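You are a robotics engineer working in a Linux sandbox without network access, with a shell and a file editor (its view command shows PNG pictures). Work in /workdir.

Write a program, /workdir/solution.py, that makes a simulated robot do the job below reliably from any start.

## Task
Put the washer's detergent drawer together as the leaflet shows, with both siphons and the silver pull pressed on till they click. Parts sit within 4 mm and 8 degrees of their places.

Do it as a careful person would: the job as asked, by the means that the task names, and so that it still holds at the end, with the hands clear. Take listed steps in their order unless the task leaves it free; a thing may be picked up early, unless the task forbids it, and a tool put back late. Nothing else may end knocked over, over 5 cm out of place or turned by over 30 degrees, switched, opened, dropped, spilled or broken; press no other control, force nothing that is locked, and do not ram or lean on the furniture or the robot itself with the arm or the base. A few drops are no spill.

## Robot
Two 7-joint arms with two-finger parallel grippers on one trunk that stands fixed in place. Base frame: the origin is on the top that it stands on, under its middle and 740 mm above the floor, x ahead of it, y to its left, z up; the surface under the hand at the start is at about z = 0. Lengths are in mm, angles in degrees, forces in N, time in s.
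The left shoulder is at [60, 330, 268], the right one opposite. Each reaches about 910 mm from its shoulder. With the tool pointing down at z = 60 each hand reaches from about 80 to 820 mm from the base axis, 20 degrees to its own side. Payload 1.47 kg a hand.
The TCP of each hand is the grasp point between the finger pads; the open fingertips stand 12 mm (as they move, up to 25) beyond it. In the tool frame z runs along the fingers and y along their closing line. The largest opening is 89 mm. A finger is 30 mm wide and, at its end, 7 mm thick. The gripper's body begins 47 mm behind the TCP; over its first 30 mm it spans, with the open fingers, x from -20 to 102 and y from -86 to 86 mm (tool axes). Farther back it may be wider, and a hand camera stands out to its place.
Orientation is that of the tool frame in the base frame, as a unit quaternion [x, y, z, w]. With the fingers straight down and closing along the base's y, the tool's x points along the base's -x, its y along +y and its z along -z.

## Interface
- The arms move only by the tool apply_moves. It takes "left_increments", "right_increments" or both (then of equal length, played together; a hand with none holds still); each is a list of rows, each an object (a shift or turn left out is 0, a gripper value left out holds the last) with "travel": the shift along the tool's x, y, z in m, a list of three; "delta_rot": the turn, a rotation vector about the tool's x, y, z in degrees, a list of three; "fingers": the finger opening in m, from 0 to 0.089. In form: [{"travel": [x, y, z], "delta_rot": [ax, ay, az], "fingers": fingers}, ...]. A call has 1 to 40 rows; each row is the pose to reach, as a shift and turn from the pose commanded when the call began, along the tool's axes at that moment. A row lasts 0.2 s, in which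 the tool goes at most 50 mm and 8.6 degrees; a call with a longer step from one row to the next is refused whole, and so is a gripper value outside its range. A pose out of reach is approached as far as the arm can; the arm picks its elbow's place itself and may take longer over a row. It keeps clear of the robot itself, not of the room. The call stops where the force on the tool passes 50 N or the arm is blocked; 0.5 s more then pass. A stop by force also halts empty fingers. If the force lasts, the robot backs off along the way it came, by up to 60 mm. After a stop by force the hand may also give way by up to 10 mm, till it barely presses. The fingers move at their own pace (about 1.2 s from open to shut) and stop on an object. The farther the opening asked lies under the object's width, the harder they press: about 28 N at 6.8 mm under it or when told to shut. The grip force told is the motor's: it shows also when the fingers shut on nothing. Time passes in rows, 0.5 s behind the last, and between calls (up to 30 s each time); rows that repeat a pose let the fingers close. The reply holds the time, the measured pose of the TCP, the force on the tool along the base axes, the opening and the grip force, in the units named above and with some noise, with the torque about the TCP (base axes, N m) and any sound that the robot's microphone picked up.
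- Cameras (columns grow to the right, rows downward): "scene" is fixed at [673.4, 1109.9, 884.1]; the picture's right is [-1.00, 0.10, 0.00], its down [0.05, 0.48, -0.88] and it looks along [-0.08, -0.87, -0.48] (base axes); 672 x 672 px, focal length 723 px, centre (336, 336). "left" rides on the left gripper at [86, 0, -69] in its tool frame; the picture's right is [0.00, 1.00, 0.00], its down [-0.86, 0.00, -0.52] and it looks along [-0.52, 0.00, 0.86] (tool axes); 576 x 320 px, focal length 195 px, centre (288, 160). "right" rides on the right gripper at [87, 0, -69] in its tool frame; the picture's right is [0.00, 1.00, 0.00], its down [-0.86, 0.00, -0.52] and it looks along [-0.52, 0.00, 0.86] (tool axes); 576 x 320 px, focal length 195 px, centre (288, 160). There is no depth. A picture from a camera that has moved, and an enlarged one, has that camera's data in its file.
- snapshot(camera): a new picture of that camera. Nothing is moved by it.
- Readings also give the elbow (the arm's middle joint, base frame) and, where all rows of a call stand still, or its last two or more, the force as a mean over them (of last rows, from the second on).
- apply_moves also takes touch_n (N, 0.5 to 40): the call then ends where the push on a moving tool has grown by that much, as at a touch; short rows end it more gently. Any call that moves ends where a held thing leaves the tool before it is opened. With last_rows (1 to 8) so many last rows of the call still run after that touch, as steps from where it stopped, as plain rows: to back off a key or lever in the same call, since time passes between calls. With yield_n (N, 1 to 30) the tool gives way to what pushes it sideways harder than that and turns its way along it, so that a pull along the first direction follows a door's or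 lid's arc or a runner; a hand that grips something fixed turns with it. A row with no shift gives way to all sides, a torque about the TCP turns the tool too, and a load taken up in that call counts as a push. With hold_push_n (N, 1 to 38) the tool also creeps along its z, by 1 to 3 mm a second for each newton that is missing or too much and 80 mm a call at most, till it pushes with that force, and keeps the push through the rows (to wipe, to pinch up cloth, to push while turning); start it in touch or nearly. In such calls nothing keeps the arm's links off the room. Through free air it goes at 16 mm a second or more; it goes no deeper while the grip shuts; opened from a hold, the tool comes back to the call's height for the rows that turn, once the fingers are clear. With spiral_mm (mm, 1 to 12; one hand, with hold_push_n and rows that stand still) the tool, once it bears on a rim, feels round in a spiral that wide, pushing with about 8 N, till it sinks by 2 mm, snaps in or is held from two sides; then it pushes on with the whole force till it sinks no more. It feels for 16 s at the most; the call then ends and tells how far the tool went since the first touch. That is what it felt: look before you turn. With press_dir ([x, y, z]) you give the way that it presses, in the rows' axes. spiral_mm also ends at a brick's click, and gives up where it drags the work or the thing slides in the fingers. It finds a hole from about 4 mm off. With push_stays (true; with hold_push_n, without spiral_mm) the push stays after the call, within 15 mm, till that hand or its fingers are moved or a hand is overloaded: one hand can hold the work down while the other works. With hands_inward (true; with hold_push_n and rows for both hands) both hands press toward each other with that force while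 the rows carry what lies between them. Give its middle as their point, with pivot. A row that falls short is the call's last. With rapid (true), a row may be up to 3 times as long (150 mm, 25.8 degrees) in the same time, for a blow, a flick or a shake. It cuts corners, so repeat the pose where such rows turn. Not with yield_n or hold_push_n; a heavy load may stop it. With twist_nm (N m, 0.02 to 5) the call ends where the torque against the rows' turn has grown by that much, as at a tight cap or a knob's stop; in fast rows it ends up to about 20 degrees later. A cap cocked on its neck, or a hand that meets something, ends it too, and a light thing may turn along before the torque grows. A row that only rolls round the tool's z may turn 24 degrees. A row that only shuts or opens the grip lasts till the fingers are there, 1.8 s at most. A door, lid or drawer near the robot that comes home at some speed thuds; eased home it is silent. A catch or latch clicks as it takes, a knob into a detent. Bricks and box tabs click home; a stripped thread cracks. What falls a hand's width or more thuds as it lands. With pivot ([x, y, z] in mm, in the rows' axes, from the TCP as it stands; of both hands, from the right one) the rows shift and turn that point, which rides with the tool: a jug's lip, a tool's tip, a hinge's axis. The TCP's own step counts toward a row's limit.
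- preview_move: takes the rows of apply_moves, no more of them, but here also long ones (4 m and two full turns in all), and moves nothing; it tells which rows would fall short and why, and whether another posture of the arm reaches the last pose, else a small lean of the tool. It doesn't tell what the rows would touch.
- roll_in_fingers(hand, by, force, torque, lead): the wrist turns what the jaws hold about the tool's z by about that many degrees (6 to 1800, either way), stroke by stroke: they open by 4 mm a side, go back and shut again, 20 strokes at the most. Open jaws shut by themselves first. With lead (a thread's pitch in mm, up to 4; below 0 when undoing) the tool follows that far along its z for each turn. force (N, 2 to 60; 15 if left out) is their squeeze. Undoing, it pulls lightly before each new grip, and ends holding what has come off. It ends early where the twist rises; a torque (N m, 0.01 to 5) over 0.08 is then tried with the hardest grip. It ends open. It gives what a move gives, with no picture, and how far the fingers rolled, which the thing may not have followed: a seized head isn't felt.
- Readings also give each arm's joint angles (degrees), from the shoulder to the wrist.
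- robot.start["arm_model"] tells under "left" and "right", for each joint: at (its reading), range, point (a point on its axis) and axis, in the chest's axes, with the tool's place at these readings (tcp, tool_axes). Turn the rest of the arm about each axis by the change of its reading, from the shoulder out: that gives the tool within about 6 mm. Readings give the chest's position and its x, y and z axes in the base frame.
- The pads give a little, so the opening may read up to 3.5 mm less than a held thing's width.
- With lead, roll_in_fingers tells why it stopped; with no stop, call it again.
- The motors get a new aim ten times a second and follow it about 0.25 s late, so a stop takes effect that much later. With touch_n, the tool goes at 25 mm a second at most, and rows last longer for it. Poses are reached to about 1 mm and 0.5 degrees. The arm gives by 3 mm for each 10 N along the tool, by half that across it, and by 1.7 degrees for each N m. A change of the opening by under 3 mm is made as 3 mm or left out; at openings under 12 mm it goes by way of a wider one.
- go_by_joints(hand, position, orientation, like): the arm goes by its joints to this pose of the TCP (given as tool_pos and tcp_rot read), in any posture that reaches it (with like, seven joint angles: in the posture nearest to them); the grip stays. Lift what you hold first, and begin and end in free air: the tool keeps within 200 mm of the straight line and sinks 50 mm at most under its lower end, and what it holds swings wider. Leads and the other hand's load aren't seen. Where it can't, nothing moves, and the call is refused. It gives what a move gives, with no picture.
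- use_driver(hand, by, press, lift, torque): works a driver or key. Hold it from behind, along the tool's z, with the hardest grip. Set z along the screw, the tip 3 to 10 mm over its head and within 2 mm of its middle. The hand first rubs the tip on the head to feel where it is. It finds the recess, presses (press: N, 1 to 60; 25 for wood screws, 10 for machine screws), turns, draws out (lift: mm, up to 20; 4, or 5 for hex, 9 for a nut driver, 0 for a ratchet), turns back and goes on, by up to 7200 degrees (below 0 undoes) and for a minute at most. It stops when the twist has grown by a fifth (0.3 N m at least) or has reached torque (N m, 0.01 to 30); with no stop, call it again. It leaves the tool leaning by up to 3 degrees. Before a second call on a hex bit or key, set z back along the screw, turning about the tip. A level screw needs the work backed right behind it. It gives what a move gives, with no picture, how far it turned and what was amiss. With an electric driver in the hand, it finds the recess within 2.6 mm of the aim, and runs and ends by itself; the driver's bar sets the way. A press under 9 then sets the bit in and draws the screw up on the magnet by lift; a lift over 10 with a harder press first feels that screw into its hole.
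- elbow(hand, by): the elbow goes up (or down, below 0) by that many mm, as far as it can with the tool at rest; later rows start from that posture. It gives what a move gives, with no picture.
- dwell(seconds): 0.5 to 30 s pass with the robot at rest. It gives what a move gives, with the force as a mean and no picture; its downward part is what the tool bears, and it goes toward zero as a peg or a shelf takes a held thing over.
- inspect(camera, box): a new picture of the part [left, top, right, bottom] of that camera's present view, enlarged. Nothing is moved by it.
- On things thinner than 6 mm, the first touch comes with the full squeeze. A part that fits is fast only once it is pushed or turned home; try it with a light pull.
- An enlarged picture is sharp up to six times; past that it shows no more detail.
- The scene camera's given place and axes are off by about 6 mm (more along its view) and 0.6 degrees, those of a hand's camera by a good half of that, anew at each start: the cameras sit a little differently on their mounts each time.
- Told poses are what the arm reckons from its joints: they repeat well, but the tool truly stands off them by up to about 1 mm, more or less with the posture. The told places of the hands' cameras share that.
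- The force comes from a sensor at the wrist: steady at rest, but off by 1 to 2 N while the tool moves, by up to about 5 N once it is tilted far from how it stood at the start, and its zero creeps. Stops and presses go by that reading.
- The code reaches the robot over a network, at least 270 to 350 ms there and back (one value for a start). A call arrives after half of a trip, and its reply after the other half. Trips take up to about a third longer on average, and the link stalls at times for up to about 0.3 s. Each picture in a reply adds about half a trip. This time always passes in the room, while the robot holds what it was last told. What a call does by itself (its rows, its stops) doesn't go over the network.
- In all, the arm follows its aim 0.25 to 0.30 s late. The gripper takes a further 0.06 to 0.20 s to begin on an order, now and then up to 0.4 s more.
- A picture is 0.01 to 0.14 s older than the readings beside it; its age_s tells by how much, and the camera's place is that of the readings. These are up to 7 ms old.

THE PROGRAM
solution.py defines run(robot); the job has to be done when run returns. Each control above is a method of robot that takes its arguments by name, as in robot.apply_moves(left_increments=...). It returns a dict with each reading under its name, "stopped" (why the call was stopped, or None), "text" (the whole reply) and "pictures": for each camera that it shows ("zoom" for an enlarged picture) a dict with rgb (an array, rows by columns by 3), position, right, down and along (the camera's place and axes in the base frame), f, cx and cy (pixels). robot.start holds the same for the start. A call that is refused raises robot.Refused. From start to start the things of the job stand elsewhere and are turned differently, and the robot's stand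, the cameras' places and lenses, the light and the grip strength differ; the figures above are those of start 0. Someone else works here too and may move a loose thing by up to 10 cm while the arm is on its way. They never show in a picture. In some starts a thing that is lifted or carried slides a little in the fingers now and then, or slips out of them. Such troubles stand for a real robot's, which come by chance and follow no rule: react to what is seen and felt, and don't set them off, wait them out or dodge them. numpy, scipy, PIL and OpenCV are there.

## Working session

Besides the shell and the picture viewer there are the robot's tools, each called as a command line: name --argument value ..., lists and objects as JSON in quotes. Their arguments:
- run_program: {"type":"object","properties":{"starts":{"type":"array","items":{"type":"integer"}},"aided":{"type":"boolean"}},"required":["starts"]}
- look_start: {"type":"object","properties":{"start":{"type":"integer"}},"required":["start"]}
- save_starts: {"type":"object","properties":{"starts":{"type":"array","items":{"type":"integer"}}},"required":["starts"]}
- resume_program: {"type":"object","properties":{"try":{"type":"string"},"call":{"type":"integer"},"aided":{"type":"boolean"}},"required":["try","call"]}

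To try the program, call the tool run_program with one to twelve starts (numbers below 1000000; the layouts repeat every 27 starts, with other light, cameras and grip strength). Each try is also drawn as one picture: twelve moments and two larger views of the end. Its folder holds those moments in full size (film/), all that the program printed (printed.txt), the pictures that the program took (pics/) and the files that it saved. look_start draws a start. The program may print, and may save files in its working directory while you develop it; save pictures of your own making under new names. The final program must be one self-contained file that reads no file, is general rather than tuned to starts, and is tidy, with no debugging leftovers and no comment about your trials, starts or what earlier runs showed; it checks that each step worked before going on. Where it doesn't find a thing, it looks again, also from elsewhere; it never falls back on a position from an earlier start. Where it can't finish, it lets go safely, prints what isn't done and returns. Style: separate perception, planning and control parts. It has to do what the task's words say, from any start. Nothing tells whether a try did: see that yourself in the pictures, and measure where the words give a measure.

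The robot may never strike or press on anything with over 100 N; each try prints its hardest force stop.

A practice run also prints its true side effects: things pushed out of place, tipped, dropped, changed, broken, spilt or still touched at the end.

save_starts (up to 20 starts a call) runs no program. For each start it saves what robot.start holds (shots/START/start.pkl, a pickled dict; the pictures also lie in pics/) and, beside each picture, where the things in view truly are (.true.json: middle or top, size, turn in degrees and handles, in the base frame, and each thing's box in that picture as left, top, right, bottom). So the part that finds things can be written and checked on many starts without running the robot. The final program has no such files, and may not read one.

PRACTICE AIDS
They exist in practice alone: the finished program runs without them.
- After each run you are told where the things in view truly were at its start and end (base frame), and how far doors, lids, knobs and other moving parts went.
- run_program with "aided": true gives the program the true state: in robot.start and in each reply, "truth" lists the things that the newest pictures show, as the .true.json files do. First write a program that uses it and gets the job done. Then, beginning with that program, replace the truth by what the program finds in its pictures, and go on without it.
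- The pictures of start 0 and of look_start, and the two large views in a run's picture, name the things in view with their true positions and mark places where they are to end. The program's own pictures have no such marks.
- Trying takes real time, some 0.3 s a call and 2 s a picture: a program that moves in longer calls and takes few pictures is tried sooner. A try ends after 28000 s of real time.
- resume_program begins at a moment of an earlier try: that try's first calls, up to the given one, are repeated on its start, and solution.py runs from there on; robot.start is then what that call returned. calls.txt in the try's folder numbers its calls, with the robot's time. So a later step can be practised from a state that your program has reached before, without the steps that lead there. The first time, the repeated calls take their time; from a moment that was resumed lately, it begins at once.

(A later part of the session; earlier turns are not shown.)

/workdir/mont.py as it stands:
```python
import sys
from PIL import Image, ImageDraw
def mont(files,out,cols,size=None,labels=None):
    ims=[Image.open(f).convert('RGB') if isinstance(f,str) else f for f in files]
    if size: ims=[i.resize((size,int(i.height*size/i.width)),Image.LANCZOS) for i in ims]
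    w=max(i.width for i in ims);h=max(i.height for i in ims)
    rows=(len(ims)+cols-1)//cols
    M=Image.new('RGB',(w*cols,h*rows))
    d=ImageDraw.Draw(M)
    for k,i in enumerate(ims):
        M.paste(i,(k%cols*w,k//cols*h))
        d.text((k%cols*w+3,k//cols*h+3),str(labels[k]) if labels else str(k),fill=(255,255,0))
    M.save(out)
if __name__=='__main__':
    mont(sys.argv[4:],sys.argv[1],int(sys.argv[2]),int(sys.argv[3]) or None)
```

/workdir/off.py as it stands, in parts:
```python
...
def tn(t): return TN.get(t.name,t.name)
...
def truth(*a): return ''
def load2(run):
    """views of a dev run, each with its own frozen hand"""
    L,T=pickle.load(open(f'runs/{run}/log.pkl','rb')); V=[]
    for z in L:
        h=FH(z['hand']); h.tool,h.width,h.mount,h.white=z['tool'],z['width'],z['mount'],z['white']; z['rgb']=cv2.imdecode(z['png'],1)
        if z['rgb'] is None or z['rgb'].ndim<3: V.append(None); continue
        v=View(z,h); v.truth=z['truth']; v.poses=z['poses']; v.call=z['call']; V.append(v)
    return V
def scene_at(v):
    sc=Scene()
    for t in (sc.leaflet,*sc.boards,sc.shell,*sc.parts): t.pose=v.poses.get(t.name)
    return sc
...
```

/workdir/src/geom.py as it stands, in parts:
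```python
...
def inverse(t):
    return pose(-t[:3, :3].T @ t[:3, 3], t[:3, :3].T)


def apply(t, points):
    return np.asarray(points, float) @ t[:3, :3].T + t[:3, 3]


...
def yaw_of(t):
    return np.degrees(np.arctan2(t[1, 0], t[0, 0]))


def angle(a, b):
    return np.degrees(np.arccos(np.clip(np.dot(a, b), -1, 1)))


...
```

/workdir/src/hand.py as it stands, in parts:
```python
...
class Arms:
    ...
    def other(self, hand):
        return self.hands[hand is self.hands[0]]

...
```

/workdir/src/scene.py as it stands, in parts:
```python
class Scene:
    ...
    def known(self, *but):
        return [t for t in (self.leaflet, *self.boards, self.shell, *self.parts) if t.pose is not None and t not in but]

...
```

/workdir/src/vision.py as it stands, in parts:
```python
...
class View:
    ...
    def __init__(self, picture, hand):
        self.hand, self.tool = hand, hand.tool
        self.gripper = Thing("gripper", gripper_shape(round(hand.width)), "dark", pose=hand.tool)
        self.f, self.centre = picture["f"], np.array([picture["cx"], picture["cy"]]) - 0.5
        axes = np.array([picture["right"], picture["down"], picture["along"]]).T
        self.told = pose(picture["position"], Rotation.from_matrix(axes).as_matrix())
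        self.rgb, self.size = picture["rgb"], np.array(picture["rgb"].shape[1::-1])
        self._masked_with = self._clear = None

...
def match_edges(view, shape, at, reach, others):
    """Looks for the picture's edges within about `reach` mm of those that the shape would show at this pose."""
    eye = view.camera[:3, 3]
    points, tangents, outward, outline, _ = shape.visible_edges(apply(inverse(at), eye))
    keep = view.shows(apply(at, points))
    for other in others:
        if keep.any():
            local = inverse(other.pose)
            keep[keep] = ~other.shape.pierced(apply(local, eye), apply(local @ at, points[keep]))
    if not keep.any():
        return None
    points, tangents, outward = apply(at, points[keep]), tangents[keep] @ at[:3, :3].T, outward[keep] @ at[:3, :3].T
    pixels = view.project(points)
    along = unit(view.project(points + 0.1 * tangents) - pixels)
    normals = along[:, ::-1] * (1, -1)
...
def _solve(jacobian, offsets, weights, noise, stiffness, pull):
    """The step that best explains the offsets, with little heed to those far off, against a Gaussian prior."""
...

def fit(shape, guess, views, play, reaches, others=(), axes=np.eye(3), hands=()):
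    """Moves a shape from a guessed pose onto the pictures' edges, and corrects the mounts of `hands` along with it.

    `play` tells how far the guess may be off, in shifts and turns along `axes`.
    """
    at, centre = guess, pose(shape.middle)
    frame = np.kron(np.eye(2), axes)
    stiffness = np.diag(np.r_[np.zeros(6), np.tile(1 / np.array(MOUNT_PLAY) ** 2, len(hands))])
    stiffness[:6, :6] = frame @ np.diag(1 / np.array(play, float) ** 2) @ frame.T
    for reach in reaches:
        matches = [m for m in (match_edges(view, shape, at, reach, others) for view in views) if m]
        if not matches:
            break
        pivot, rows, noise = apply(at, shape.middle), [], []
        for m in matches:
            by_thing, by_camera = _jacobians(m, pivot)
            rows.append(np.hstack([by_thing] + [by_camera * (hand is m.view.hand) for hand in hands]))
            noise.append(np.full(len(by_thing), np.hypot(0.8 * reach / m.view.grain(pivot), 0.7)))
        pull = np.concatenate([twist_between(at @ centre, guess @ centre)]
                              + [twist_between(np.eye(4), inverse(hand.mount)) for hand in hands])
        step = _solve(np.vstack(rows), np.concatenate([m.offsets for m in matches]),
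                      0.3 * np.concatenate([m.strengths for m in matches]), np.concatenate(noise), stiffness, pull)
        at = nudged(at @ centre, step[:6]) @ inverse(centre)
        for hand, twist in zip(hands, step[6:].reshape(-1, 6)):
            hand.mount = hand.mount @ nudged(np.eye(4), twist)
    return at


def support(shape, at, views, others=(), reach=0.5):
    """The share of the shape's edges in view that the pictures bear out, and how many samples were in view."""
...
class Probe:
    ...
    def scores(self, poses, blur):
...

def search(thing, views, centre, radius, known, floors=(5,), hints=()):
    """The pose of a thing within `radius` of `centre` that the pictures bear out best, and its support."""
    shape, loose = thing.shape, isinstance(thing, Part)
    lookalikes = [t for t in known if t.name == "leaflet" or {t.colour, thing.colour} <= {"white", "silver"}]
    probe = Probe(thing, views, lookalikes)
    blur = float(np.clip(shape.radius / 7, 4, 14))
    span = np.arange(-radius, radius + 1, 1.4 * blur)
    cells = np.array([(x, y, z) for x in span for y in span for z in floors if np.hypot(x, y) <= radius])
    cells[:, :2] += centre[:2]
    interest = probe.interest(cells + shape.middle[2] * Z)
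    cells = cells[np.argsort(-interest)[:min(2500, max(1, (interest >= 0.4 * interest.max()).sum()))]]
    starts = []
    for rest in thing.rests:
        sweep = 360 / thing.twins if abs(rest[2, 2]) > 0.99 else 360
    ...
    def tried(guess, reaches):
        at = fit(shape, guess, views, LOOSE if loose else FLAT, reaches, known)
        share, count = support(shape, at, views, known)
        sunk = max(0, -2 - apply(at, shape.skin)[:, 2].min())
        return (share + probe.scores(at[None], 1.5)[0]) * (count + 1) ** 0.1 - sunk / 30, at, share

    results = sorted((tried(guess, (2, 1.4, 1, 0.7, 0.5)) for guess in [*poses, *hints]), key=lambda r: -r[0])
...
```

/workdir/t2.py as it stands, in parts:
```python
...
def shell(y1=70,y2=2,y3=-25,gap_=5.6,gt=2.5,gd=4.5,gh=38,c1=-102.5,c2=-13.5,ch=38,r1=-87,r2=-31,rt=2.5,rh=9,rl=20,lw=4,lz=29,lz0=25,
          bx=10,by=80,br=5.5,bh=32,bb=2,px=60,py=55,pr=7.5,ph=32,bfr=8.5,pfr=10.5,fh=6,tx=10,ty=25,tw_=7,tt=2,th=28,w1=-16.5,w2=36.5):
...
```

```bash
cd /workdir; cat dev_tail.py off.py show.sh t8.py; ls runs runs/014_start1 runs/014_start1/pics | head -120
```

```text
# ---- development harness (never part of the final program)
import pickle, time, traceback, copy, os
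np.set_printoptions(precision=2, suppress=True, linewidth=220)
DEV = dict(calls=0, truth={}, time=0, views=[], t0=time.time())
TN = {'shell': 'detergent drawer shell', 'leaflet': 'detergent drawer leaflet', 'front panel': 'drawer front panel', 'silver pull': 'silver drawer pull'}
def _fmt(a):
    if isinstance(a, (float, np.floating)): return f'{a:.2f}'
    if isinstance(a, list): return '[' + ' '.join(_fmt(x) for x in a) + ']'
    return ' '.join(str(a).split())
def log(*a): print(f"[{DEV['calls']} v{len(DEV['views']) - 1} {DEV['time']:.0f}s]", *map(_fmt, a))
def truth(t, at):
    tr = DEV['truth'].get(TN.get(t.name, t.name))
    if not tr: return ''
    d = apply(at, t.shape.middle) - tr['centre']
    return f"|T d={np.round(d, 1)} tilt {angle(at[:3, 2], Z):.0f}/{tr['tilt']:.0f} dyaw {(yaw_of(at) - tr['yaw'] + 180 / t.twins) % (360 / t.twins) - 180 / t.twins:.1f}"
def describe(tr):
    g, a, b = tr.grip, tr.taking, tr.leaving
    return (f"{tr.reach.hand.name} to {'seat' if b.goal.is_seat else b.goal.pose[:3, 3].round()} cost {tr.cost:.1f} grip {g.cost:.1f} w{g.width:.0f} pick tilt {angle(a.tool[:3, 2], -Z):.0f} camup {a.tool[2, 0] > 0} open {a.opening} c{a.cost:.1f}"
            f" | place tilt {angle(b.tool[:3, 2], -Z):.0f} open {b.opening} drop {b.drop} c{b.cost:.1f}")
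class Spy:
    def __init__(s, robot): s._r = robot; s.start = robot.start; s.Refused = robot.Refused; s._see(robot.start)
    def _see(s, r):
        DEV['time'] = r.get('time', DEV['time'])
        for t in r.get('truth') or []: DEV['truth'][t['name']] = t
    def __getattr__(s, name):
        def call(**k):
            DEV['calls'] += 1
            r = getattr(s._r, name)(**k); s._see(r)
            if r.get('stopped') and 'touch_n' not in k: log('STOPPED', name, r['stopped'])
            for key in r:
                if 'sound' in key or 'heard' in key: log('SOUND', key, r[key])
            return r
        return call
_view_init = View.__init__
def _logged_init(s, picture, hand):
    _view_init(s, picture, hand)
    z = {k: v for k, v in picture.items() if k != 'rgb'}
    z.update(png=cv2.imencode('.png', picture['rgb'])[1], hand=hand.name, tool=hand.tool, width=hand.width, mount=hand.mount, white=hand.white, call=DEV['calls'], truth=dict(DEV['truth']),
             poses={t.name: t.pose for t in DEV['job'].scene.known()} if 'job' in DEV else {})
    s.index = len(DEV['views']); DEV['views'].append(z)
View.__init__ = _logged_init
def checkpoint(job, tag):
    state = dict(calls=DEV['calls'], things={t.name: (t.pose, getattr(t, 'fitted', False)) for t in job.scene.known()}, start=DEV['start'],
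                 hands={h.name: (h.mount, h.white, h.home, h.tool, h.joints, h.width) for h in job.arms.hands})
    pickle.dump(state, open(f'state_{DEV["calls"]}.pkl', 'wb')); log('CHECKPOINT', tag, f'real {time.time() - DEV["t0"]:.0f}s')
_job_init, _fit_part, _prepare, _run = Job.__init__, Job.fit_part, Job.prepare, run
def _init(s, robot): _job_init(s, robot); DEV['job'] = s
def _fit(s, part):
    if part.fitted: return
    if STOP_AT and STOP_AT in part.name: raise Setback('dev stop')
    checkpoint(s, part.name); _fit_part(s, part)
def _resume(s):
    st = DEV['state']
    for t in (s.scene.leaflet, *s.scene.boards, s.scene.shell, *s.scene.parts):
        if t.name in st['things']: t.pose, t.fitted = st['things'][t.name]
    for h in s.arms.hands: h.mount, h.white, h.home, h.tool, h.joints, h.width = st['hands'][h.name]
    DEV['calls'] = st['calls']
Job.__init__, Job.fit_part = _init, _fit
def run(robot):
    spy = Spy(robot)
    if RESUME:
        DEV['state'] = pickle.loads(__import__('base64').b64decode(RESUME)); spy.start = DEV['state']['start']; Job.prepare = _resume
    DEV['start'] = {k: v for k, v in spy.start.items() if k not in ('text', 'truth', 'pictures')}
    DEV['start']['pictures'] = {n: dict(p, rgb=np.zeros(p['rgb'].shape, bool)[..., :1].astype(np.uint8)) for n, p in spy.start['pictures'].items() if n != 'scene'}
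    try: _run(spy)
    except Exception: print(traceback.format_exc())
    log('END', f'real {time.time() - DEV["t0"]:.0f}s')
    pickle.dump((DEV['views'], DEV['truth']), open('log.pkl', 'wb'))
import pickle,sys,os,time,glob
import numpy as np
np.set_printoptions(precision=2,suppress=True,linewidth=220)
for f in 'geom parts vision scene kin room grasp hand look job'.split():
    if os.path.exists(f'src/{f}.py'): exec(compile(open(f'src/{f}.py').read(),f'src/{f}.py','exec'))
class FakeRobot:
    def __init__(s,n): s.start=pickle.load(open(f'shots/{n}/start.pkl','rb'))
from PIL import Image, ImageDraw
from mont import mont
class FH:
    def __init__(s,n): s.name=n; s.mount=np.eye(4); s.white=np.float32([0.02,-0.07])
def load(run):
    log,truth=pickle.load(open(f'runs/{run}/log.pkl','rb')); H={n:FH(n) for n in ('left','right')}; V=[]
    for z in log:
        h=H[z['hand']]; h.tool,h.width=z['tool'],z['width']; z['rgb']=cv2.imdecode(z['png'],1)
        v=View(z,h); v.tag=z['tag']; v.truth=z.get('truth'); V.append(v)
    return H,V,truth
TN={'shell':'detergent drawer shell','leaflet':'detergent drawer leaflet','front panel':'drawer front panel','silver pull':'silver drawer pull'}
def tn(t): return TN.get(t.name,t.name)
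def overlay(v,items,scale=1,mask=True):
    im=v.rgb.copy()
    if mask: im[~v.clear]=im[~v.clear]//2+np.uint8([0,0,100])
    im=cv2.resize(im,None,fx=scale,fy=scale,interpolation=cv2.INTER_CUBIC)
    for shape,T in items:
        if T is None: continue
        P,t,o,outl,idx=shape.visible_edges(apply(inverse(T),v.camera[:3,3]))
        for u,ol in zip((v.project(apply(T,P))+.5)*scale-.5,outl):
            if abs(u).max()<5000: cv2.circle(im,tuple(int(x) for x in np.round(u*16)),12,(255,0,0) if ol else (0,255,255),-1,cv2.LINE_AA,4)
    return Image.fromarray(im)

def err(t,at,T):
    c=apply(at,t.shape.middle); tr=T[tn(t)]
    tilt=np.degrees(np.arccos(np.clip(at[2,2],-1,1)))
    dy=(yaw_of(at)-tr['yaw']+180/t.twins)%(360/t.twins)-180/t.twins
    return f"d={np.linalg.norm(c-tr['centre']):5.1f} dz={c[2]-tr['centre'][2]:4.1f} tilt {tilt:4.0f}/{tr['tilt']:3.0f} dyaw {dy:5.1f}"
def whiten(H,V,shell):
    for h in H.values():
        h.white=np.median(np.vstack([v.chroma()[v.silhouette(shell.shape.solids,shell.pose,0)&v.clear] for v in V if v.hand is h and v.tag.startswith('shell')]),axis=0)

def log(*a): print(*a)
def truth(*a): return ''
def load2(run):
    """views of a dev run, each with its own frozen hand"""
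    L,T=pickle.load(open(f'runs/{run}/log.pkl','rb')); V=[]
    for z in L:
        h=FH(z['hand']); h.tool,h.width,h.mount,h.white=z['tool'],z['width'],z['mount'],z['white']; z['rgb']=cv2.imdecode(z['png'],1)
        if z['rgb'] is None or z['rgb'].ndim<3: V.append(None); continue
        v=View(z,h); v.truth=z['truth']; v.poses=z['poses']; v.call=z['call']; V.append(v)
    return V
def scene_at(v):
    sc=Scene()
    for t in (sc.leaflet,*sc.boards,sc.shell,*sc.parts): t.pose=v.poses.get(t.name)
    return sc
def show(V,ids,cols=3,size=500,out='pics/m.png',only=None):
    ims=[]
    for i in ids:
        sc=scene_at(V[i]); ims.append(overlay(V[i],[(t.shape,t.pose) for t in sc.known() if only is None or any(o in t.name for o in only)],mask=False))
    mont(ims,out,cols,size,ids)
#!/bin/bash
# show.sh run [grep -v pattern]
sed -E 's/time: [0-9.]+ left_tool_pos.*chest axes: \[\[[^]]*\], \[[^]]*\], \[[^]]*\]\]/<readings>/; s/\[stopped text time.*chest axes[^]]*\]//' runs/$1/printed.txt | grep -vE "${2:-recheck}" | cut -c1-${3:-230}
exec(open('off.py').read())
cal=pickle.load(open('cal13.pkl','rb'))
for s in map(int,sys.argv[1:]):
    H,V,T=load(f'013_start{s}'); shell,around,parts=drawer(); known=[]
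    sv=[v for v in V if v.tag.startswith('survey') and v.tag.endswith('w')]
    for t in [around[0],shell]+around[1:]:
        t0=time.time(); t.pose,sup=search(t,sv,np.array([450,0]),550,known,(0,))
        print(s,f'{t.name:14s}',err(t,t.pose,T),f'sup {sup:.2f}',[(round(float(r[0]),2),round(float(r[2]),2)) for r in DEBUG[:5]],f'{time.time()-t0:.1f}s'); known.append(t)
        if t is shell:
            for h in H.values(): h.mount=cal[s,h.name]
            shell.pose=cal[s,'left','shell']; whiten(H,V,shell)
    for t in parts:
        vs=[v for v in V if v.tag.startswith(tn(t)) and v.tag.endswith('z')]
        t0=time.time(); t.pose,sup=search(t,vs,np.array(T[tn(t)]['centre'])+[6,-9,0],25,known)
        print(s,f'{t.name:14s}',err(t,t.pose,T),f'sup {sup:.2f}',[(round(float(r[0]),2),round(float(r[2]),2)) for r in DEBUG[:5]],f'{time.time()-t0:.1f}s'); known.append(t)
    pickle.dump({t.name:t.pose for t in known},open(f'poses13_{s}.pkl','wb'))
runs:
002_start1
004_start1
005_start1
006_start1
007_start1
008_start1
009_start1
009_start2
010_start1
011_start1
012_start1
012_start20
013_start0
013_start17
013_start2
013_start20
014_start1
014_start3
015_start1

runs/014_start1:
calls.txt
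film
film.png
log.pkl
pics
printed.txt
solution.py
state_105.pkl
state_167.pkl

runs/014_start1/pics:
000_left.json
000_left.png
000_right.json
000_right.png
000_scene.json
000_scene.png
008_left.json
008_left.png
010_left.json
010_left.png
013_left.json
013_left.png
017_right.json
017_right.png
019_right.json
019_right.png
022_right.json
022_right.png
025_right.json
025_right.png
026_zoom.json
026_zoom.png
029_right.json
029_right.png
030_right.json
030_right.png
032_right.json
032_right.png
033_right.json
033_right.png
036_right.json
036_right.png
037_right.json
037_right.png
039_right.json
039_right.png
042_right.json
042_right.png
046_right.json
046_right.png
049_left.json
049_left.png
051_zoom.json
051_zoom.png
054_left.json
054_left.png
055_left.json
055_left.png
058_left.json
058_left.png
059_left.json
059_left.png
061_left.json
061_left.png
063_left.json
063_left.png
065_left.json
065_left.png
068_left.json
068_left.png
070_left.json
070_left.png
073_left.json
073_left.png
074_zoom.json
074_zoom.png
076_left.json
076_left.png
077_zoom.json
077_zoom.png
080_left.json
080_left.png
081_zoom.json
081_zoom.png
084_left.json
084_left.png
085_zoom.json
085_zoom.png
088_left.json
088_left.png
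089_zoom.json
089_zoom.png
091_left.json
091_left.png
092_zoom.json
092_zoom.png
096_left.json
```

View /workdir/start0/pics/000_scene.png

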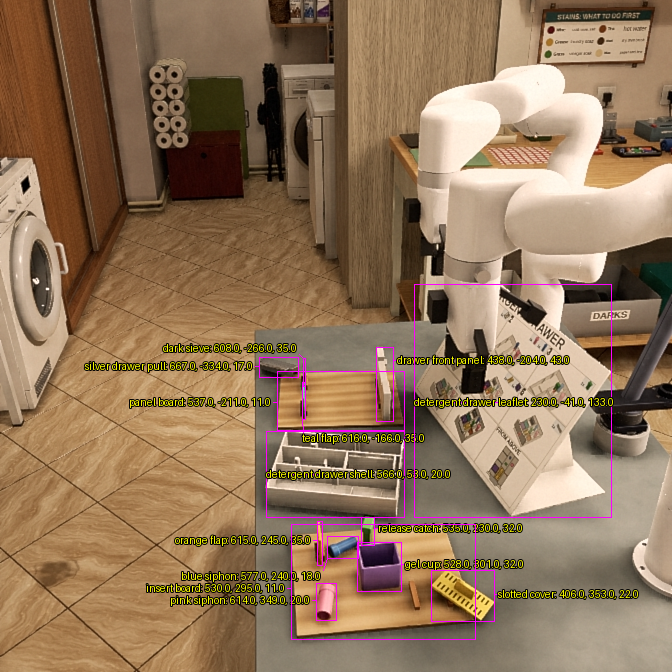

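```bash
cd /workdir; ./show.sh 014_start1; echo; ./show.sh 014_start3 | tail -50; ls pics | head -80
```

```text
[14 v5 30s] off posture [-52.8 -1.1 76.2 99.7 -4.5 66.9 24.9] [-59.22 -1.79 81.97 99.81 -3.32 66.79 24. ]
[17 v7 32s] find insert board 550 0.53 [1.96 1.88 1.66 1.62] |T d=[-7.5 -0.2 0. ] tilt 0/0 dyaw -0.1
[17 v7 32s] find panel board 550 0.41 [1.67 1.62 1.25 1.15] |T d=[-7.6 -2.8 0.1] tilt 0/0 dyaw -0.1
[17 v7 32s] find shell 550 0.46 [1.93 1.43 1.24 1.07] |T d=[-8.1 0.6 -0.1] tilt 0/0 dyaw 0.2
[17 v7 32s] find leaflet 550 0.59 [1.73 1.22 1.22 1.17] |T d=[-8. 0.6 -0.6] tilt 0/0 dyaw -0.4
[29 v15 71s] calibrate right 4 0.76 [-1.88 -2.25 3.56 0.12 0.02 -0.13] |T d=[-0.9 -0.7 -0.1] tilt 0/0 dyaw 0.3
[49 v26 106s] calibrate left 4 0.78 [-1.59 -4.14 -4.12 0.25 0.18 -0.16] |T d=[-1. 0.2 -0.1] tilt 0/0 dyaw 0.2
[55 v29 116s] find pink siphon 550 0.69 [2.36 2.36 1.91 1.87] |T d=[ 0.1 -0.1 0. ] tilt 87/87 dyaw 3.6
[55 v29 116s] find blue siphon 550 0.63 [1.90 1.55 1.50 1.34] |T d=[-0.3 -0.8 1.1] tilt 73/75 dyaw -1.8
[55 v29 116s] find release catch 550 0.70 [2.41 2.41 1.81 1.81] |T d=[-0.5 0.1 -0.1] tilt 1/0 dyaw 0.7
[55 v29 116s] find orange flap 550 0.69 [2.09 2.08 1.35 1.33] |T d=[-0.2 -0.4 -0.6] tilt 0/0 dyaw -0.2
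[55 v29 116s] find teal flap 550 0.71 [2.47 2.47 2.47 2.44] |T d=[ 0.4 -0.7 -0.3] tilt 1/0 dyaw 0.1
[55 v29 116s] find dark sieve 550 0.60 [1.80 1.79 1.21 1.08] |T d=[ 0.2 -0.9 -1. ] tilt 1/0 dyaw -0.2
[55 v29 116s] find slotted cover 550 0.66 [1.95 1.95 1.35 1.15] |T d=[ -0.5 -0.3 -16.1] tilt 175/0 dyaw 0.2
[55 v29 116s] find gel cup 550 0.66 [2.41 2.41 2.25 2.24] |T d=[-0.7 -0. 0.5] tilt 0/0 dyaw -0.1
[55 v29 116s] find front panel 550 0.36 [1.24 1.23 1.00 0.96] |T d=[410. 597.2 7.1] tilt 9/0 dyaw -40.1
[55 v29 116s] find silver pull 550 0.59 [2.03 2.02 1.49 1.47] |T d=[-1. -0.4 -0.3] tilt 2/0 dyaw 0.9
[64 v35 157s] find front panel 25 0.32 [0.92 0.90 0.86 0.86] |T d=[428.5 628.5 45.6] tilt 14/0 dyaw -50.8
[64 v35 157s] find front panel 160 0.44 [1.35 1.00 0.96 0.82] |T d=[317.2 484.3 34. ] tilt 26/0 dyaw 174.1
[74 v41 171s] find front panel 25 0.33 [1.03 0.95 0.87 0.82] |T d=[348.7 543.2 19.6] tilt 116/0 dyaw -35.5
[78 v42 179s] off posture [ 2.9 -4.3 -12. 124.4 -1. 60.3 -8.7] [ -3.01 -4.41 -6.32 124.66 -0.62 60.22 -9. ]
[95 v50 212s] find front panel 550 0.65 [2.00 1.99 1.77 1.76] |T d=[-0.6 -0.1 0.1] tilt 0/0 dyaw -0.2
[105 v56 234s] find front panel 25 0.75 [2.28 2.28 2.28 2.28] |T d=[-0.2 -0.6 0.3] tilt 0/0 dyaw -0.2
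[105 v56 234s] CHECKPOINT pink siphon real 301s
[110 v58 246s] off posture [ 50.5 0.5 -28.2 135.4 1.7 42.7 81.1] [ 56.66 0.48 -34.32 135.49 1.83 42.7 81. ]
[116 v62 251s] find pink siphon 25 0.88 [2.61 2.61 2.61 2.61] |T d=[ 0.4 0.2 -0.2] tilt 87/87 dyaw 4.8
[127 v69 265s] find panel board 130 0.76 [2.39 2.06 1.59 1.40] |T d=[-0.6 -0.4 -0.1] tilt 0/0 dyaw -0.1
[127 v69 265s] plan left to seat cost 11.8 grip 2.7 w25 pick tilt 34 camup True open 41 c2.3 | place tilt 53 open 41 drop 12 c3.7
[132 v70 279s] hover 0.85 [-0.38 -0.51 -0.09 -0.03 0.05 -0.15] |T d=[-0. -0.2 -0.2] tilt 87/87 dyaw 4.7
[132 v70 279s] settle [0.46 0.96 0.18] [-0.45 -0.94 -0.17 0.1 0.11 -0.25]
[133 v70 281s] settle [0.07 0.5 0.02] [ 0.05 0.56 0.03 -0.37 -0.2 0.34]
[134 v70 284s] down [-0.55 -0.04 0.16 -0.01 0.08 -0.28]
[135 v70 286s] shut 24.80 [ 0.4 -0.6 0.9]
[137 v71 288s] held 0.84 24.80 [-0.23 -0.01 0.8 -0.09 0.33 0.12] |T d=[-0.3 -0. -0.7] tilt 87/86 dyaw 4.8
[142 v72 300s] held 0.77 24.80 [ 0.41 -0.11 0.49 -0.14 1.5 0.2 ] |T d=[-0.6 -1.2 -0.3] tilt 1/1 dyaw -4.8
[143 v73 300s] base 0.71 [-0.4 -0.77 0.41 -0.31 -0.02 0.05] |T d=[-1.4 -0.4 0.3] tilt 0/0 dyaw 0.3
[143 v73 300s] settle [0.91 0.46 6.1 ] [-0.35 0.87 -6.3 -1.51 0.67 0.09]
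[144 v73 303s] settle [0.32 0.26 0.36] [ 0.05 -0.03 -0.2 0.27 0.34 -0.13]
[145 v73 305s] settle [0.14 0.04 0.51] [-0.15 0.17 0.4 -0.17 -0. 0.09]
[146 v74 305s] held 0.81 24.80 [-0.35 0.02 0.6 0.04 0.99 -0.04] |T d=[-0.4 -1.7 -0.5] tilt 1/2 dyaw -4.8
[147 v75 305s] base 0.77 [-1.64 -1.42 -0.72 -0.08 -0.18 0.43] |T d=[-3.1 -1.8 -0.4] tilt 0/0 dyaw 0.7
[147 v75 305s] settle [2.28 1.68 0.74] [-2.16 -0.45 -0.88 -1.18 0.18 0.53]
[148 v75 308s] settle [0.53 0.61 0.47] [ 0.24 -0.45 -0.38 -0.18 -0.34 -0.03]
[149 v75 310s] settle [0.87 0.49 0.54] [-0.46 0.45 -0.48 0.03 0.46 -0.04]
[150 v75 312s] settle [0.21 0.12 0.81] [ 0.24 -0.15 0.82 0.31 0.03 -0.03]
[151 v76 312s] held 0.82 24.80 [-0.31 -0.13 0.43 0.01 0.58 0.01] |T d=[-1. -2.1 -0.7] tilt 0/4 dyaw -5.3
[152 v77 312s] base 0.77 [-0.94 -0.64 -0.06 -0.06 0.1 -0.04] |T d=[-4. -2.4 -0.5] tilt 0/0 dyaw 0.7
[152 v77 312s] aligned [ -0.44 -0.27 -29.33 -0.28 0.38 -0.06]
[153 v77 315s] lead 27.31 stopped in row 7 (left hand): the force on the tool changed by as much as was asked; the commanded pose now lies on the row's line, as far along as the tool got [1.6 0.3 0.2] [ 0.66 0.15 -27.31 -0.19 0.23
[154 v77 319s] STOPPED apply_moves stopped in row 2 (left hand): it sank and bears again, or is held from two sides; the commanded pose is now the measured one
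[154 v77 319s] spiral 3.51 <readings> stopped in row 2 (left hand): it sank and bears again, or is held from two sides; the commanded pose is now the measured one [-0.36 -0.07 -3.51 -0.77 -0.38 0.13]
[162 v79 331s] check 0.26 1.60 0.53 7.47 |T d=[ 1.4 -4.1 -1.5] tilt 0/0 dyaw -4.3
[162 v79 331s] settle [0.2 0.08 5.98] [ 0.22 -0.01 -5.98 0.23 0.04 -0.02]
[163 v79 334s] settle [0.22 0.28 0.12] [-0.08 -0.21 0.12 -0.18 0.32 -0.02]
[164 v79 337s] touch 2.68 [ 0.3 -0.9 -0.4] .0], [0.0, 1.0, 0.0], [0.0, 0.0, 1.0]] stopped in row 13 (left hand): the force on the tool changed by as much as was asked; the commanded pose now lies on the row's line, as far along as
[165 v79 339s] STOPPED apply_moves stopped in row 6 (left hand): the force on the tool passed its limit at 50 N (the readings are from after the stop); the commanded pose is now the measured one
[165 v79 339s] SOUND heard snap
[165 v79 339s] press 1.58 [-1.3 0.4 2. ]  <readings> heard: snap stops so far: 1, the hardest at 50 N stopped in row 6 (left hand): the force on the tool passed its limit at 50 N (the readings are from after the stop); the command
[167 v80 341s] check 0.82 3.66 0.43 6.16 |T d=[-1.2 -0.9 -1.8] tilt 1/0 dyaw -4.4
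[167 v80 341s] CHECKPOINT blue siphon real 421s
[177 v86 353s] find blue siphon 25 0.85 [2.67 2.67 2.18 2.18] |T d=[-0.3 -0.6 0.6] tilt 74/75 dyaw -4.6
[178 v87 353s] plan left to seat cost 8.3 grip 2.9 w21 pick tilt 37 camup False open 37 c1.7 | place tilt 38 open 37 drop 0 c2.2
[184 v88 368s] hover 0.80 [ 0.41 0.36 -0.35 -0.01 0.02 -0.14] |T d=[ 0.2 -0.2 0.3] tilt 74/75 dyaw -4.7
[184 v88 368s] settle [0.27 0.04 0.89] [ 0.25 0.04 -0.91 0.11 -0.11 -0.17]
[185 v88 372s] down [-0.15 0.54 0.52 -0.05 0.06 0.02]
[186 v88 374s] shut 20.80 [1. 0.1 0.8]
[188 v89 376s] held 0.80 20.80 [ -3.89 -0.07 -0.6 -0.04 -10.06 -0.04] |T d=[ 2.2 -0.7 3.5] tilt 84/75 dyaw 6.8
[190 v89 378s] refused it found no way there; nothing moved
[192 v89 380s] refused it found no way there; nothing moved
[194 v89 382s] refused it found no way there; nothing moved
[196 v89 384s] refused it found no way there; nothing moved
blue siphon: the arm finds no way there
Stopped: the arm finds no way there.
[197 v89 384s] refused it found no way there; nothing moved
[198 v89 384s] refused it found no way there; nothing moved
[199 v89 384s] refused it found no way there; nothing moved
[200 v89 384s] refused it found no way there; nothing moved
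Traceback (most recent call last):
  File "solution.py", line 1757, in run
    try: _run(spy)
         ~~~~^^^^^
  File "solution.py", line 1690, in run
    job.arms.park(hand)
    ~~~~~~~~~~~~~^^^^^^
  File "solution.py", line 1357, in park
    self._travel(self.reach(hand), hand.arm.forward(hand.home)[0], hand.home, hand_skin(round(hand.width)))
    ~~~~~~~~~~~~^^^^^^^^^^^^^^^^^^^^^^^^^^^^^^^^^^^^^^^^^^^^^^^^^^^^^^^^^^^^^^^^^^^^^^^^^^^^^^^^^^^^^^^^^^^
  File "solution.py", line 1387, in _travel
    raise Setback("the arm finds no way there")
<run_path>.Setback: the arm finds no way there

[200 v89 384s] END real 466s

[56 v29 115s] find front panel 550 0.71 [2.44 2.44 2.25 2.24] |T d=[-0.1 -0.2 -0.8] tilt 0/0 dyaw 0.5
[56 v29 115s] find silver pull 550 0.63 [1.85 1.60 1.48 1.41] |T d=[-5.2 -0.9 -7.3] tilt 92/0 dyaw 0.0
[74 v36 177s] off posture [ 37.6 -6.6 2.1 131.4 0.6 55.5 99.4] [ 32.45 -6.54 7.19 131.23 1.04 55.61 99. ]
[77 v38 179s] find pink siphon 550 0.59 [1.34 1.32 1.31 1.27] |T d=[ 4.2 -6.1 -0.3] tilt 73/87 dyaw 1.3
[84 v42 187s] off posture [ 12.2 7.9 -10.1 127.4 2.1 44.8 61. ] [ 17.57 7.95 -15.49 127.69 3.13 44.42 60. ]
[86 v44 187s] find pink siphon 25 0.82 [2.48 2.47 1.99 1.85] |T d=[-0.2 0.7 -1.1] tilt 87/87 dyaw 0.3
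[95 v50 197s] find release catch 25 0.82 [2.53 2.52 1.63 1.63] |T d=[-0.1 0. -0.9] tilt 0/0 dyaw 0.8
[95 v50 197s] CHECKPOINT pink siphon real 252s
[104 v56 207s] find pink siphon 25 0.82 [2.47 2.47 2.46 2.46] |T d=[-0.2 0.7 -0.8] tilt 87/87 dyaw 0.1
[110 v59 223s] off posture [ 12.6 6.3 -1.3 63.8 0.2 109.5 101.4] [ 7.29 6.38 4.95 63.71 -0.61 109.59 102. ]
[116 v63 231s] find leaflet 130 0.60 [1.99 1.52 1.49 1.42] |T d=[-0.4 0.2 0.1] tilt 0/0 dyaw -0.3
[127 v69 247s] find slotted cover 25 0.82 [2.53 1.50 1.13 1.07] |T d=[-0.2 -0.1 -0.6] tilt 0/0 dyaw -0.2
[127 v69 247s] plan left to seat cost 11.3 grip 1.6 w25 pick tilt 35 camup False open 31 c2.6 | place tilt 52 open 41 drop 8 c4.0
[131 v70 257s] hover 0.81 [-0.59 0.56 -0.07 -0.26 -0.09 0.07] |T d=[-0.7 1.3 -0.7] tilt 87/87 dyaw 0.2
[131 v70 257s] settle [0.34 0.13 0.15] [-0.32 -0.01 0.22 -0.31 -0.01 0.13]
[132 v70 260s] down [ 0.18 0.39 -0.43 0.18 -0.33 0.08]
[133 v70 262s] shut 24.80 [ 0.6 0.5 -0.4]
[135 v71 264s] held 0.73 24.80 [-0.91 0.25 -0.44 0.15 -0.01 0.19] |T d=[-0.3 1.6 -0.5] tilt 87/87 dyaw 1.8
[140 v72 275s] held 0.68 24.80 [ 0.71 0.06 -0.04 0.07 0.15 0.08] |T d=[-0.4 0.3 -0.6] tilt 0/0 dyaw 6.1
[141 v73 275s] base 0.83 [-0.47 -0.38 -0.21 0.04 0.04 -0.01] |T d=[-0.2 0.3 -1. ] tilt 0/0 dyaw 0.1
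[141 v73 275s] settle [0.03 0.15 8.36] [-0.1 -0.09 -8.2 0.27 -0.11 -0.02]
[142 v73 278s] settle [0.35 0.19 0.2 ] [-0.2 0.01 -0.2 -0.23 0.16 -0.02]
[143 v73 280s] settle [0.26 0.01 0.32] [ 0.1 -0.29 -0.1 0.33 -0.19 0. ]
[144 v74 280s] held 0.75 24.40 [-0.18 0.16 -0.56 0.07 1.72 0.09] |T d=[-0.6 0.1 -0.5] tilt 2/1 dyaw 0.1
[145 v75 280s] base 0.84 [-0.07 0.17 0.14 0.02 -0.01 0.02] |T d=[-0.3 0.5 -0.8] tilt 0/0 dyaw 0.1
[145 v75 280s] settle [0.31 0.27 0.78] [-0.24 -1.43 0.35 2.01 -0.66 0.01]
[146 v75 282s] settle [0.14 0.59 0.23] [ 0.26 0.57 0.15 -0.06 0.14 -0.19]
[147 v75 284s] settle [0.33 0.12 0.05] [-0.24 0.07 -0.05 -0.1 0.1 0.29]
[148 v75 286s] settle [0.25 0.04 0.39] [-0.24 -0.23 -0.25 0.27 -0.06 -0.12]
[149 v76 286s] held 0.75 24.40 [ 0.11 0.22 -0.17 0.14 -0.78 0.18] |T d=[-0.5 -0.3 -0.2] tilt 1/1 dyaw -0.8
[150 v77 286s] base 0.82 [-0.16 -0.08 -0.02 0.02 -0. 0. ] |T d=[-0.5 0.4 -0.9] tilt 0/0 dyaw 0.1
[150 v77 286s] aligned [ -0.4 -0.49 -30.53 -0.38 0.4 -0.11]
[151 v77 291s] lead 21.40 None [-0.4 0.2 0.5] [ 0.33 -0.6 -21.4 -0.52 0.32 -0.16]
[152 v77 293s] in 7.36 None [-0.4 0.3 0.5] [-0.04 -0.22 -7.36 -0.31 0.28 -0.15]
[160 v79 305s] check 0.86 1.32 0.20 8.48 |T d=[-0.5 -0.5 -0.5] tilt 0/0 dyaw -1.9
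[160 v79 305s] settle [0.29 0.2 5.7 ] [-0.18 0.18 -5.7 0.06 0.25 0.3 ]
[161 v79 307s] settle [0.66 0.59 0.2 ] [ 0.62 0.38 -0.2 0.5 -0.12 -0.29]
[162 v79 311s] touch 2.70 [0.2 0.2 0.5] .0], [0.0, 1.0, 0.0], [0.0, 0.0, 1.0]] stopped in row 14 (left hand): the force on the tool changed by as much as was asked; the commanded pose now lies on the row's line, as far along as th
[163 v79 314s] SOUND heard snap
[163 v79 314s] press 1.40 [-10.7 5.5 38.4]  <readings> heard: snap
[165 v80 316s] check 0.86 2.70 0.84 8.38 |T d=[-0.8 0.3 0.4] tilt 1/0 dyaw -2.0
[165 v80 316s] CHECKPOINT blue siphon real 393s
[176 v86 328s] find blue siphon 25 0.82 [2.58 2.58 2.58 2.56] |T d=[-0.6 0.4 -1.2] tilt 87/87 dyaw -4.7
[177 v87 328s] plan left to seat cost 6.7 grip 2.0 w21 pick tilt 49 camup True open 37 c1.9 | place tilt 38 open 37 drop 0 c1.3
[183 v88 342s] hover 0.80 [ 0. -0.17 -0.3 0.28 -0.05 0.16] |T d=[-0.7 0.2 -1.4] tilt 87/87 dyaw -4.6
[183 v88 342s] settle [0.08 0.09 0.46] [-0.17 0.01 -0.35 0.32 -0.09 0.22]
[184 v88 346s] down [-0.47 -0.79 -6.06 -0.07 0.07 -0.29]
blue siphon: the fingers met something
Stopped: the fingers met something.
[186 v88 352s] END real 428s
leaf_above.png
m.png
m2.png
```

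View /workdir/pics/leaf_above.png

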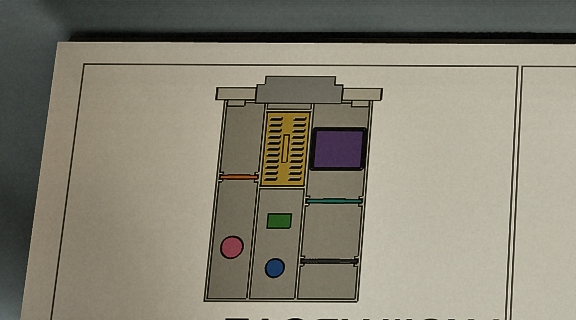

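```bash
cd /workdir; cp -r src src_ctx3; python - <<'E'
import re
def sub(f,a,b,n=1):
    s=open(f).read(); assert s.count(a)>=1,(f,a); open(f,'w').write(s.replace(a,b) if n==0 else s.replace(a,b,n))
v='src/vision.py'
sub(v,'''        self.f, self.centre = picture''','''        self.loads = [replace(hand.part)] if hand.part else []
        self.f, self.centre = picture''')
sub(v,'''    for other in others:
        if keep.any():''','''    for other in (*others, *view.loads):
        if keep.any() and other.shape is not shape:''')
sub(v,'''axes=np.eye(3), hands=()):''','''axes=np.eye(3), hands=(), trust=np.inf):''')
sub(v,'''    `play` tells how far the guess may be off, in shifts and turns along `axes`.
''','''    `play` tells how far the guess may be off, in shifts and turns along `axes`. A picture counts as no more than
    `trust` separate measurements.
''')
sub(v,'''        step = _solve(np.vstack(rows), np.concatenate([m.offsets for m in matches]),
                      0.3 * np.concatenate([m.strengths for m in matches]), np.concatenate(noise), stiffness, pull)''',
'''        weights = np.concatenate([m.strengths * min(0.3, trust / (m.strengths.sum() + 1)) for m in matches])
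        step = _solve(np.vstack(rows), np.concatenate([m.offsets for m in matches]), weights, np.concatenate(noise),
                      stiffness, pull)''')
sub(v,'''            for other in others:
                free &=''','''            for other in (*others, *view.loads):
                free &=''')
sub(v,'''    lookalikes = [t for t in known if t.name == "leaflet" or {t.colour, thing.colour} <= {"white", "silver"}]
''','''    lookalikes = [t for t in known
                  if t.name == "leaflet" or t.colour == thing.colour or {t.colour, thing.colour} == {"white", "silver"}]
''')
sub(v,'''        sunk = max(0, -2 - apply(at, shape.skin)[:, 2].min())
        return (share + probe.scores(at[None], 1.5)[0]) * (count + 1) ** 0.1 - sunk / 30, at, share
''','''        likely = 0.12 * (at[2, 2] > 0.98) - max(_sunk(apply(at, shape.skin), known) - 2.5, 0) / 20
        return (share + probe.scores(at[None], 1.5)[0]) * (count + 1) ** 0.1 + loose * likely, at, share
''')
sub(v,'''def search(thing''','''def _sunk(points, known):
    """How deep the points reach into the table or a board."""
    floor = np.zeros(len(points))
    for board in (t for t in known if t.colour == "wood"):
        floor[(np.abs(apply(inverse(board.pose), points)[:, :2]) < board.shape.high[:2] - 4).all(axis=1)] = BOARD_TOP
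    return (floor - points[:, 2]).max()


def search(thing''')
s=open('off.py').read().replace("s.white=np.float32([0.02,-0.07])","s.white=np.float32([0.02,-0.07]); s.part=None")
open('off.py','w').write(s)
E
cat > t13.py <<'E'
exec(open('off.py').read())
def T(v,t,at):
    tr=v.truth[tn(t)]; return f"d={apply(at,t.shape.middle)-tr['centre']} tilt {angle(at[:3,2],Z):.1f}/{tr['tilt']} dyaw {(yaw_of(at)-tr['yaw']+90)%180-90:.1f}"
for run,base,held,anchor in (('014_start1',(73,75,77,80),(71,72,74,76),71),('014_start3',(73,75,77,80),(71,72,74,76),71)):
    V=load2(run); sc0=scene_at(V[anchor]); hold=inverse(sc0.parts[0].pose)@V[anchor].tool
    for trust in (1e9,30,12):
        print(run,trust)
        for i in base:
            sc=scene_at(V[i]); o=sc.known(sc.shell)
            at=fit(sc.shell.shape,sc0.shell.pose,[V[i]],(1.2,1.2,0.4,0.1,0.1,0.5),(2,1.4,1,.7,.5,.4),o,trust=trust)
            print('  base',i,T(V[i],sc.shell,at),'%.2f'%support(sc.shell.shape,at,[V[i]],o)[0])
        for i in held:
            p=sc0.parts[0]; g=V[i].tool@inverse(hold)
            at=fit(p.shape,g,[V[i]],(1,0.3,1,0.5,1.5,0.5),(2,1.4,1,.7,.5,.4),sc0.known(p),V[i].tool[:3,:3],trust=trust)
            print('  held',i,T(V[i],p,at),'%.2f'%support(p.shape,at,[V[i]],sc0.known(p),.3)[0])
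V=load2('014_start1'); sc=scene_at(V[89]); p=sc.parts[1]
for trust in (1e9,30,12):
    at=fit(p.shape,p.pose,[V[89]],(1,0.3,1,0.5,1.5,0.5),(2,1.4,1,.7,.5,.4),sc.known(p),V[89].tool[:3,:3],trust=trust)
    print('blue',T(V[89],p,at),support(p.shape,at,[V[89]],sc.known(p),.3))
E
OMP_NUM_THREADS=1 OPENBLAS_NUM_THREADS=1 python t13.py
```

```text
014_start1 1000000000.0
  base 73 d=[-1.27 -0.29  0.28] tilt 0.2/0 dyaw 0.3 0.70
  base 75 d=[-1.32 -0.4   0.03] tilt 0.1/0 dyaw 0.5 0.71
  base 77 d=[-1.32 -0.34  0.12] tilt 0.0/0 dyaw 0.4 0.68
  base 80 d=[-1.14  0.47  0.08] tilt 0.1/0 dyaw -0.6 0.83
  held 71 d=[-0.29 -0.01 -0.56] tilt 86.8/86 dyaw -10.2 0.83
  held 72 d=[-0.37 -0.7  -0.09] tilt 0.3/1 dyaw -64.8 0.72
  held 74 d=[ 0.04 -0.71 -0.26] tilt 1.7/2 dyaw -64.8 0.70
  held 76 d=[-0.44 -0.92 -0.44] tilt 3.3/4 dyaw -65.2 0.71
014_start1 30
  base 73 d=[-0.85 -0.04  0.22] tilt 0.1/0 dyaw 0.2 0.67
  base 75 d=[-0.86 -0.05  0.18] tilt 0.0/0 dyaw 0.3 0.70
  base 77 d=[-1.07 -0.17  0.16] tilt 0.1/0 dyaw 0.3 0.68
  base 80 d=[-1.12  0.41  0.01] tilt 0.1/0 dyaw -0.6 0.83
  held 71 d=[-0.29 -0.01 -0.56] tilt 86.8/86 dyaw -10.2 0.83
  held 72 d=[-0.37 -0.7  -0.09] tilt 0.3/1 dyaw -64.8 0.72
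  held 74 d=[ 0.04 -0.71 -0.26] tilt 1.7/2 dyaw -64.8 0.70
  held 76 d=[-0.44 -0.92 -0.44] tilt 3.3/4 dyaw -65.2 0.71
014_start1 12
  base 73 d=[-0.93 -0.11  0.08] tilt 0.1/0 dyaw 0.2 0.64
  base 75 d=[-0.93 -0.09  0.1 ] tilt 0.1/0 dyaw 0.3 0.69
  base 77 d=[-1.04 -0.16  0.1 ] tilt 0.1/0 dyaw 0.3 0.67
  base 80 d=[-1.01  0.33 -0.04] tilt 0.1/0 dyaw -0.7 0.82
  held 71 d=[-0.28 -0.02 -0.39] tilt 86.7/86 dyaw -10.1 0.82
  held 72 d=[-0.26 -0.56 -0.04] tilt 0.6/1 dyaw -64.8 0.73
  held 74 d=[ 0.23 -0.45 -0.24] tilt 2.1/2 dyaw -64.8 0.71
  held 76 d=[-0.19 -0.57 -0.47] tilt 3.5/4 dyaw -65.3 0.67
014_start3 1000000000.0
  base 73 d=[-0.24  0.32 -0.99] tilt 0.0/0 dyaw 0.1 0.83
  base 75 d=[-0.32  0.49 -0.84] tilt 0.0/0 dyaw 0.1 0.84
  base 77 d=[-0.48  0.39 -0.87] tilt 0.0/0 dyaw 0.1 0.82
  base 80 d=[-0.17  0.52 -0.71] tilt 0.0/0 dyaw 0.0 0.87
  held 71 d=[-0.22  1.48 -0.48] tilt 87.0/87 dyaw 76.9 0.73
  held 72 d=[-0.32  0.14 -0.98] tilt 0.3/0 dyaw -83.9 0.66
  held 74 d=[-0.53 -0.52 -1.1 ] tilt 1.6/1 dyaw -89.9 0.63
  held 76 d=[-0.13 -0.93 -0.76] tilt 1.4/1 dyaw 89.2 0.59
014_start3 30
  base 73 d=[-0.25  0.36 -0.91] tilt 0.0/0 dyaw 0.1 0.83
  base 75 d=[-0.32  0.49 -0.82] tilt 0.0/0 dyaw 0.1 0.84
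  base 77 d=[-0.47  0.4  -0.84] tilt 0.0/0 dyaw 0.1 0.82
  base 80 d=[-0.19  0.52 -0.72] tilt 0.0/0 dyaw 0.0 0.87
  held 71 d=[-0.22  1.48 -0.48] tilt 87.0/87 dyaw 76.9 0.73
  held 72 d=[-0.32  0.14 -0.98] tilt 0.3/0 dyaw -83.9 0.66
  held 74 d=[-0.53 -0.52 -1.1 ] tilt 1.6/1 dyaw -89.9 0.63
  held 76 d=[-0.13 -0.93 -0.76] tilt 1.4/1 dyaw 89.2 0.59
014_start3 12
  base 73 d=[-0.24  0.38 -0.86] tilt 0.0/0 dyaw 0.1 0.83
  base 75 d=[-0.3   0.5  -0.81] tilt 0.0/0 dyaw 0.1 0.84
  base 77 d=[-0.45  0.41 -0.82] tilt 0.0/0 dyaw 0.1 0.82
  base 80 d=[-1.26  0.8  -0.73] tilt 0.0/0 dyaw 0.1 0.70
  held 71 d=[-0.13  1.4  -0.48] tilt 87.0/87 dyaw 76.9 0.72
  held 72 d=[-0.28  0.14 -0.88] tilt 0.3/0 dyaw -83.9 0.64
  held 74 d=[-0.45 -0.62 -1.06] tilt 1.3/1 dyaw -89.9 0.60
  held 76 d=[-0.13 -0.99 -0.81] tilt 1.5/1 dyaw 89.2 0.59
blue d=[-0.1   0.04  0.15] tilt 75.3/75 dyaw -50.9 (np.float64(0.7138637106404636), np.float64(41.0))
blue d=[-0.1   0.04  0.15] tilt 75.3/75 dyaw -50.9 (np.float64(0.7138637106404636), np.float64(41.0))
blue d=[-0.14  0.06  0.14] tilt 75.2/75 dyaw -50.9 (np.float64(0.7018434084416026), np.float64(41.0))
```

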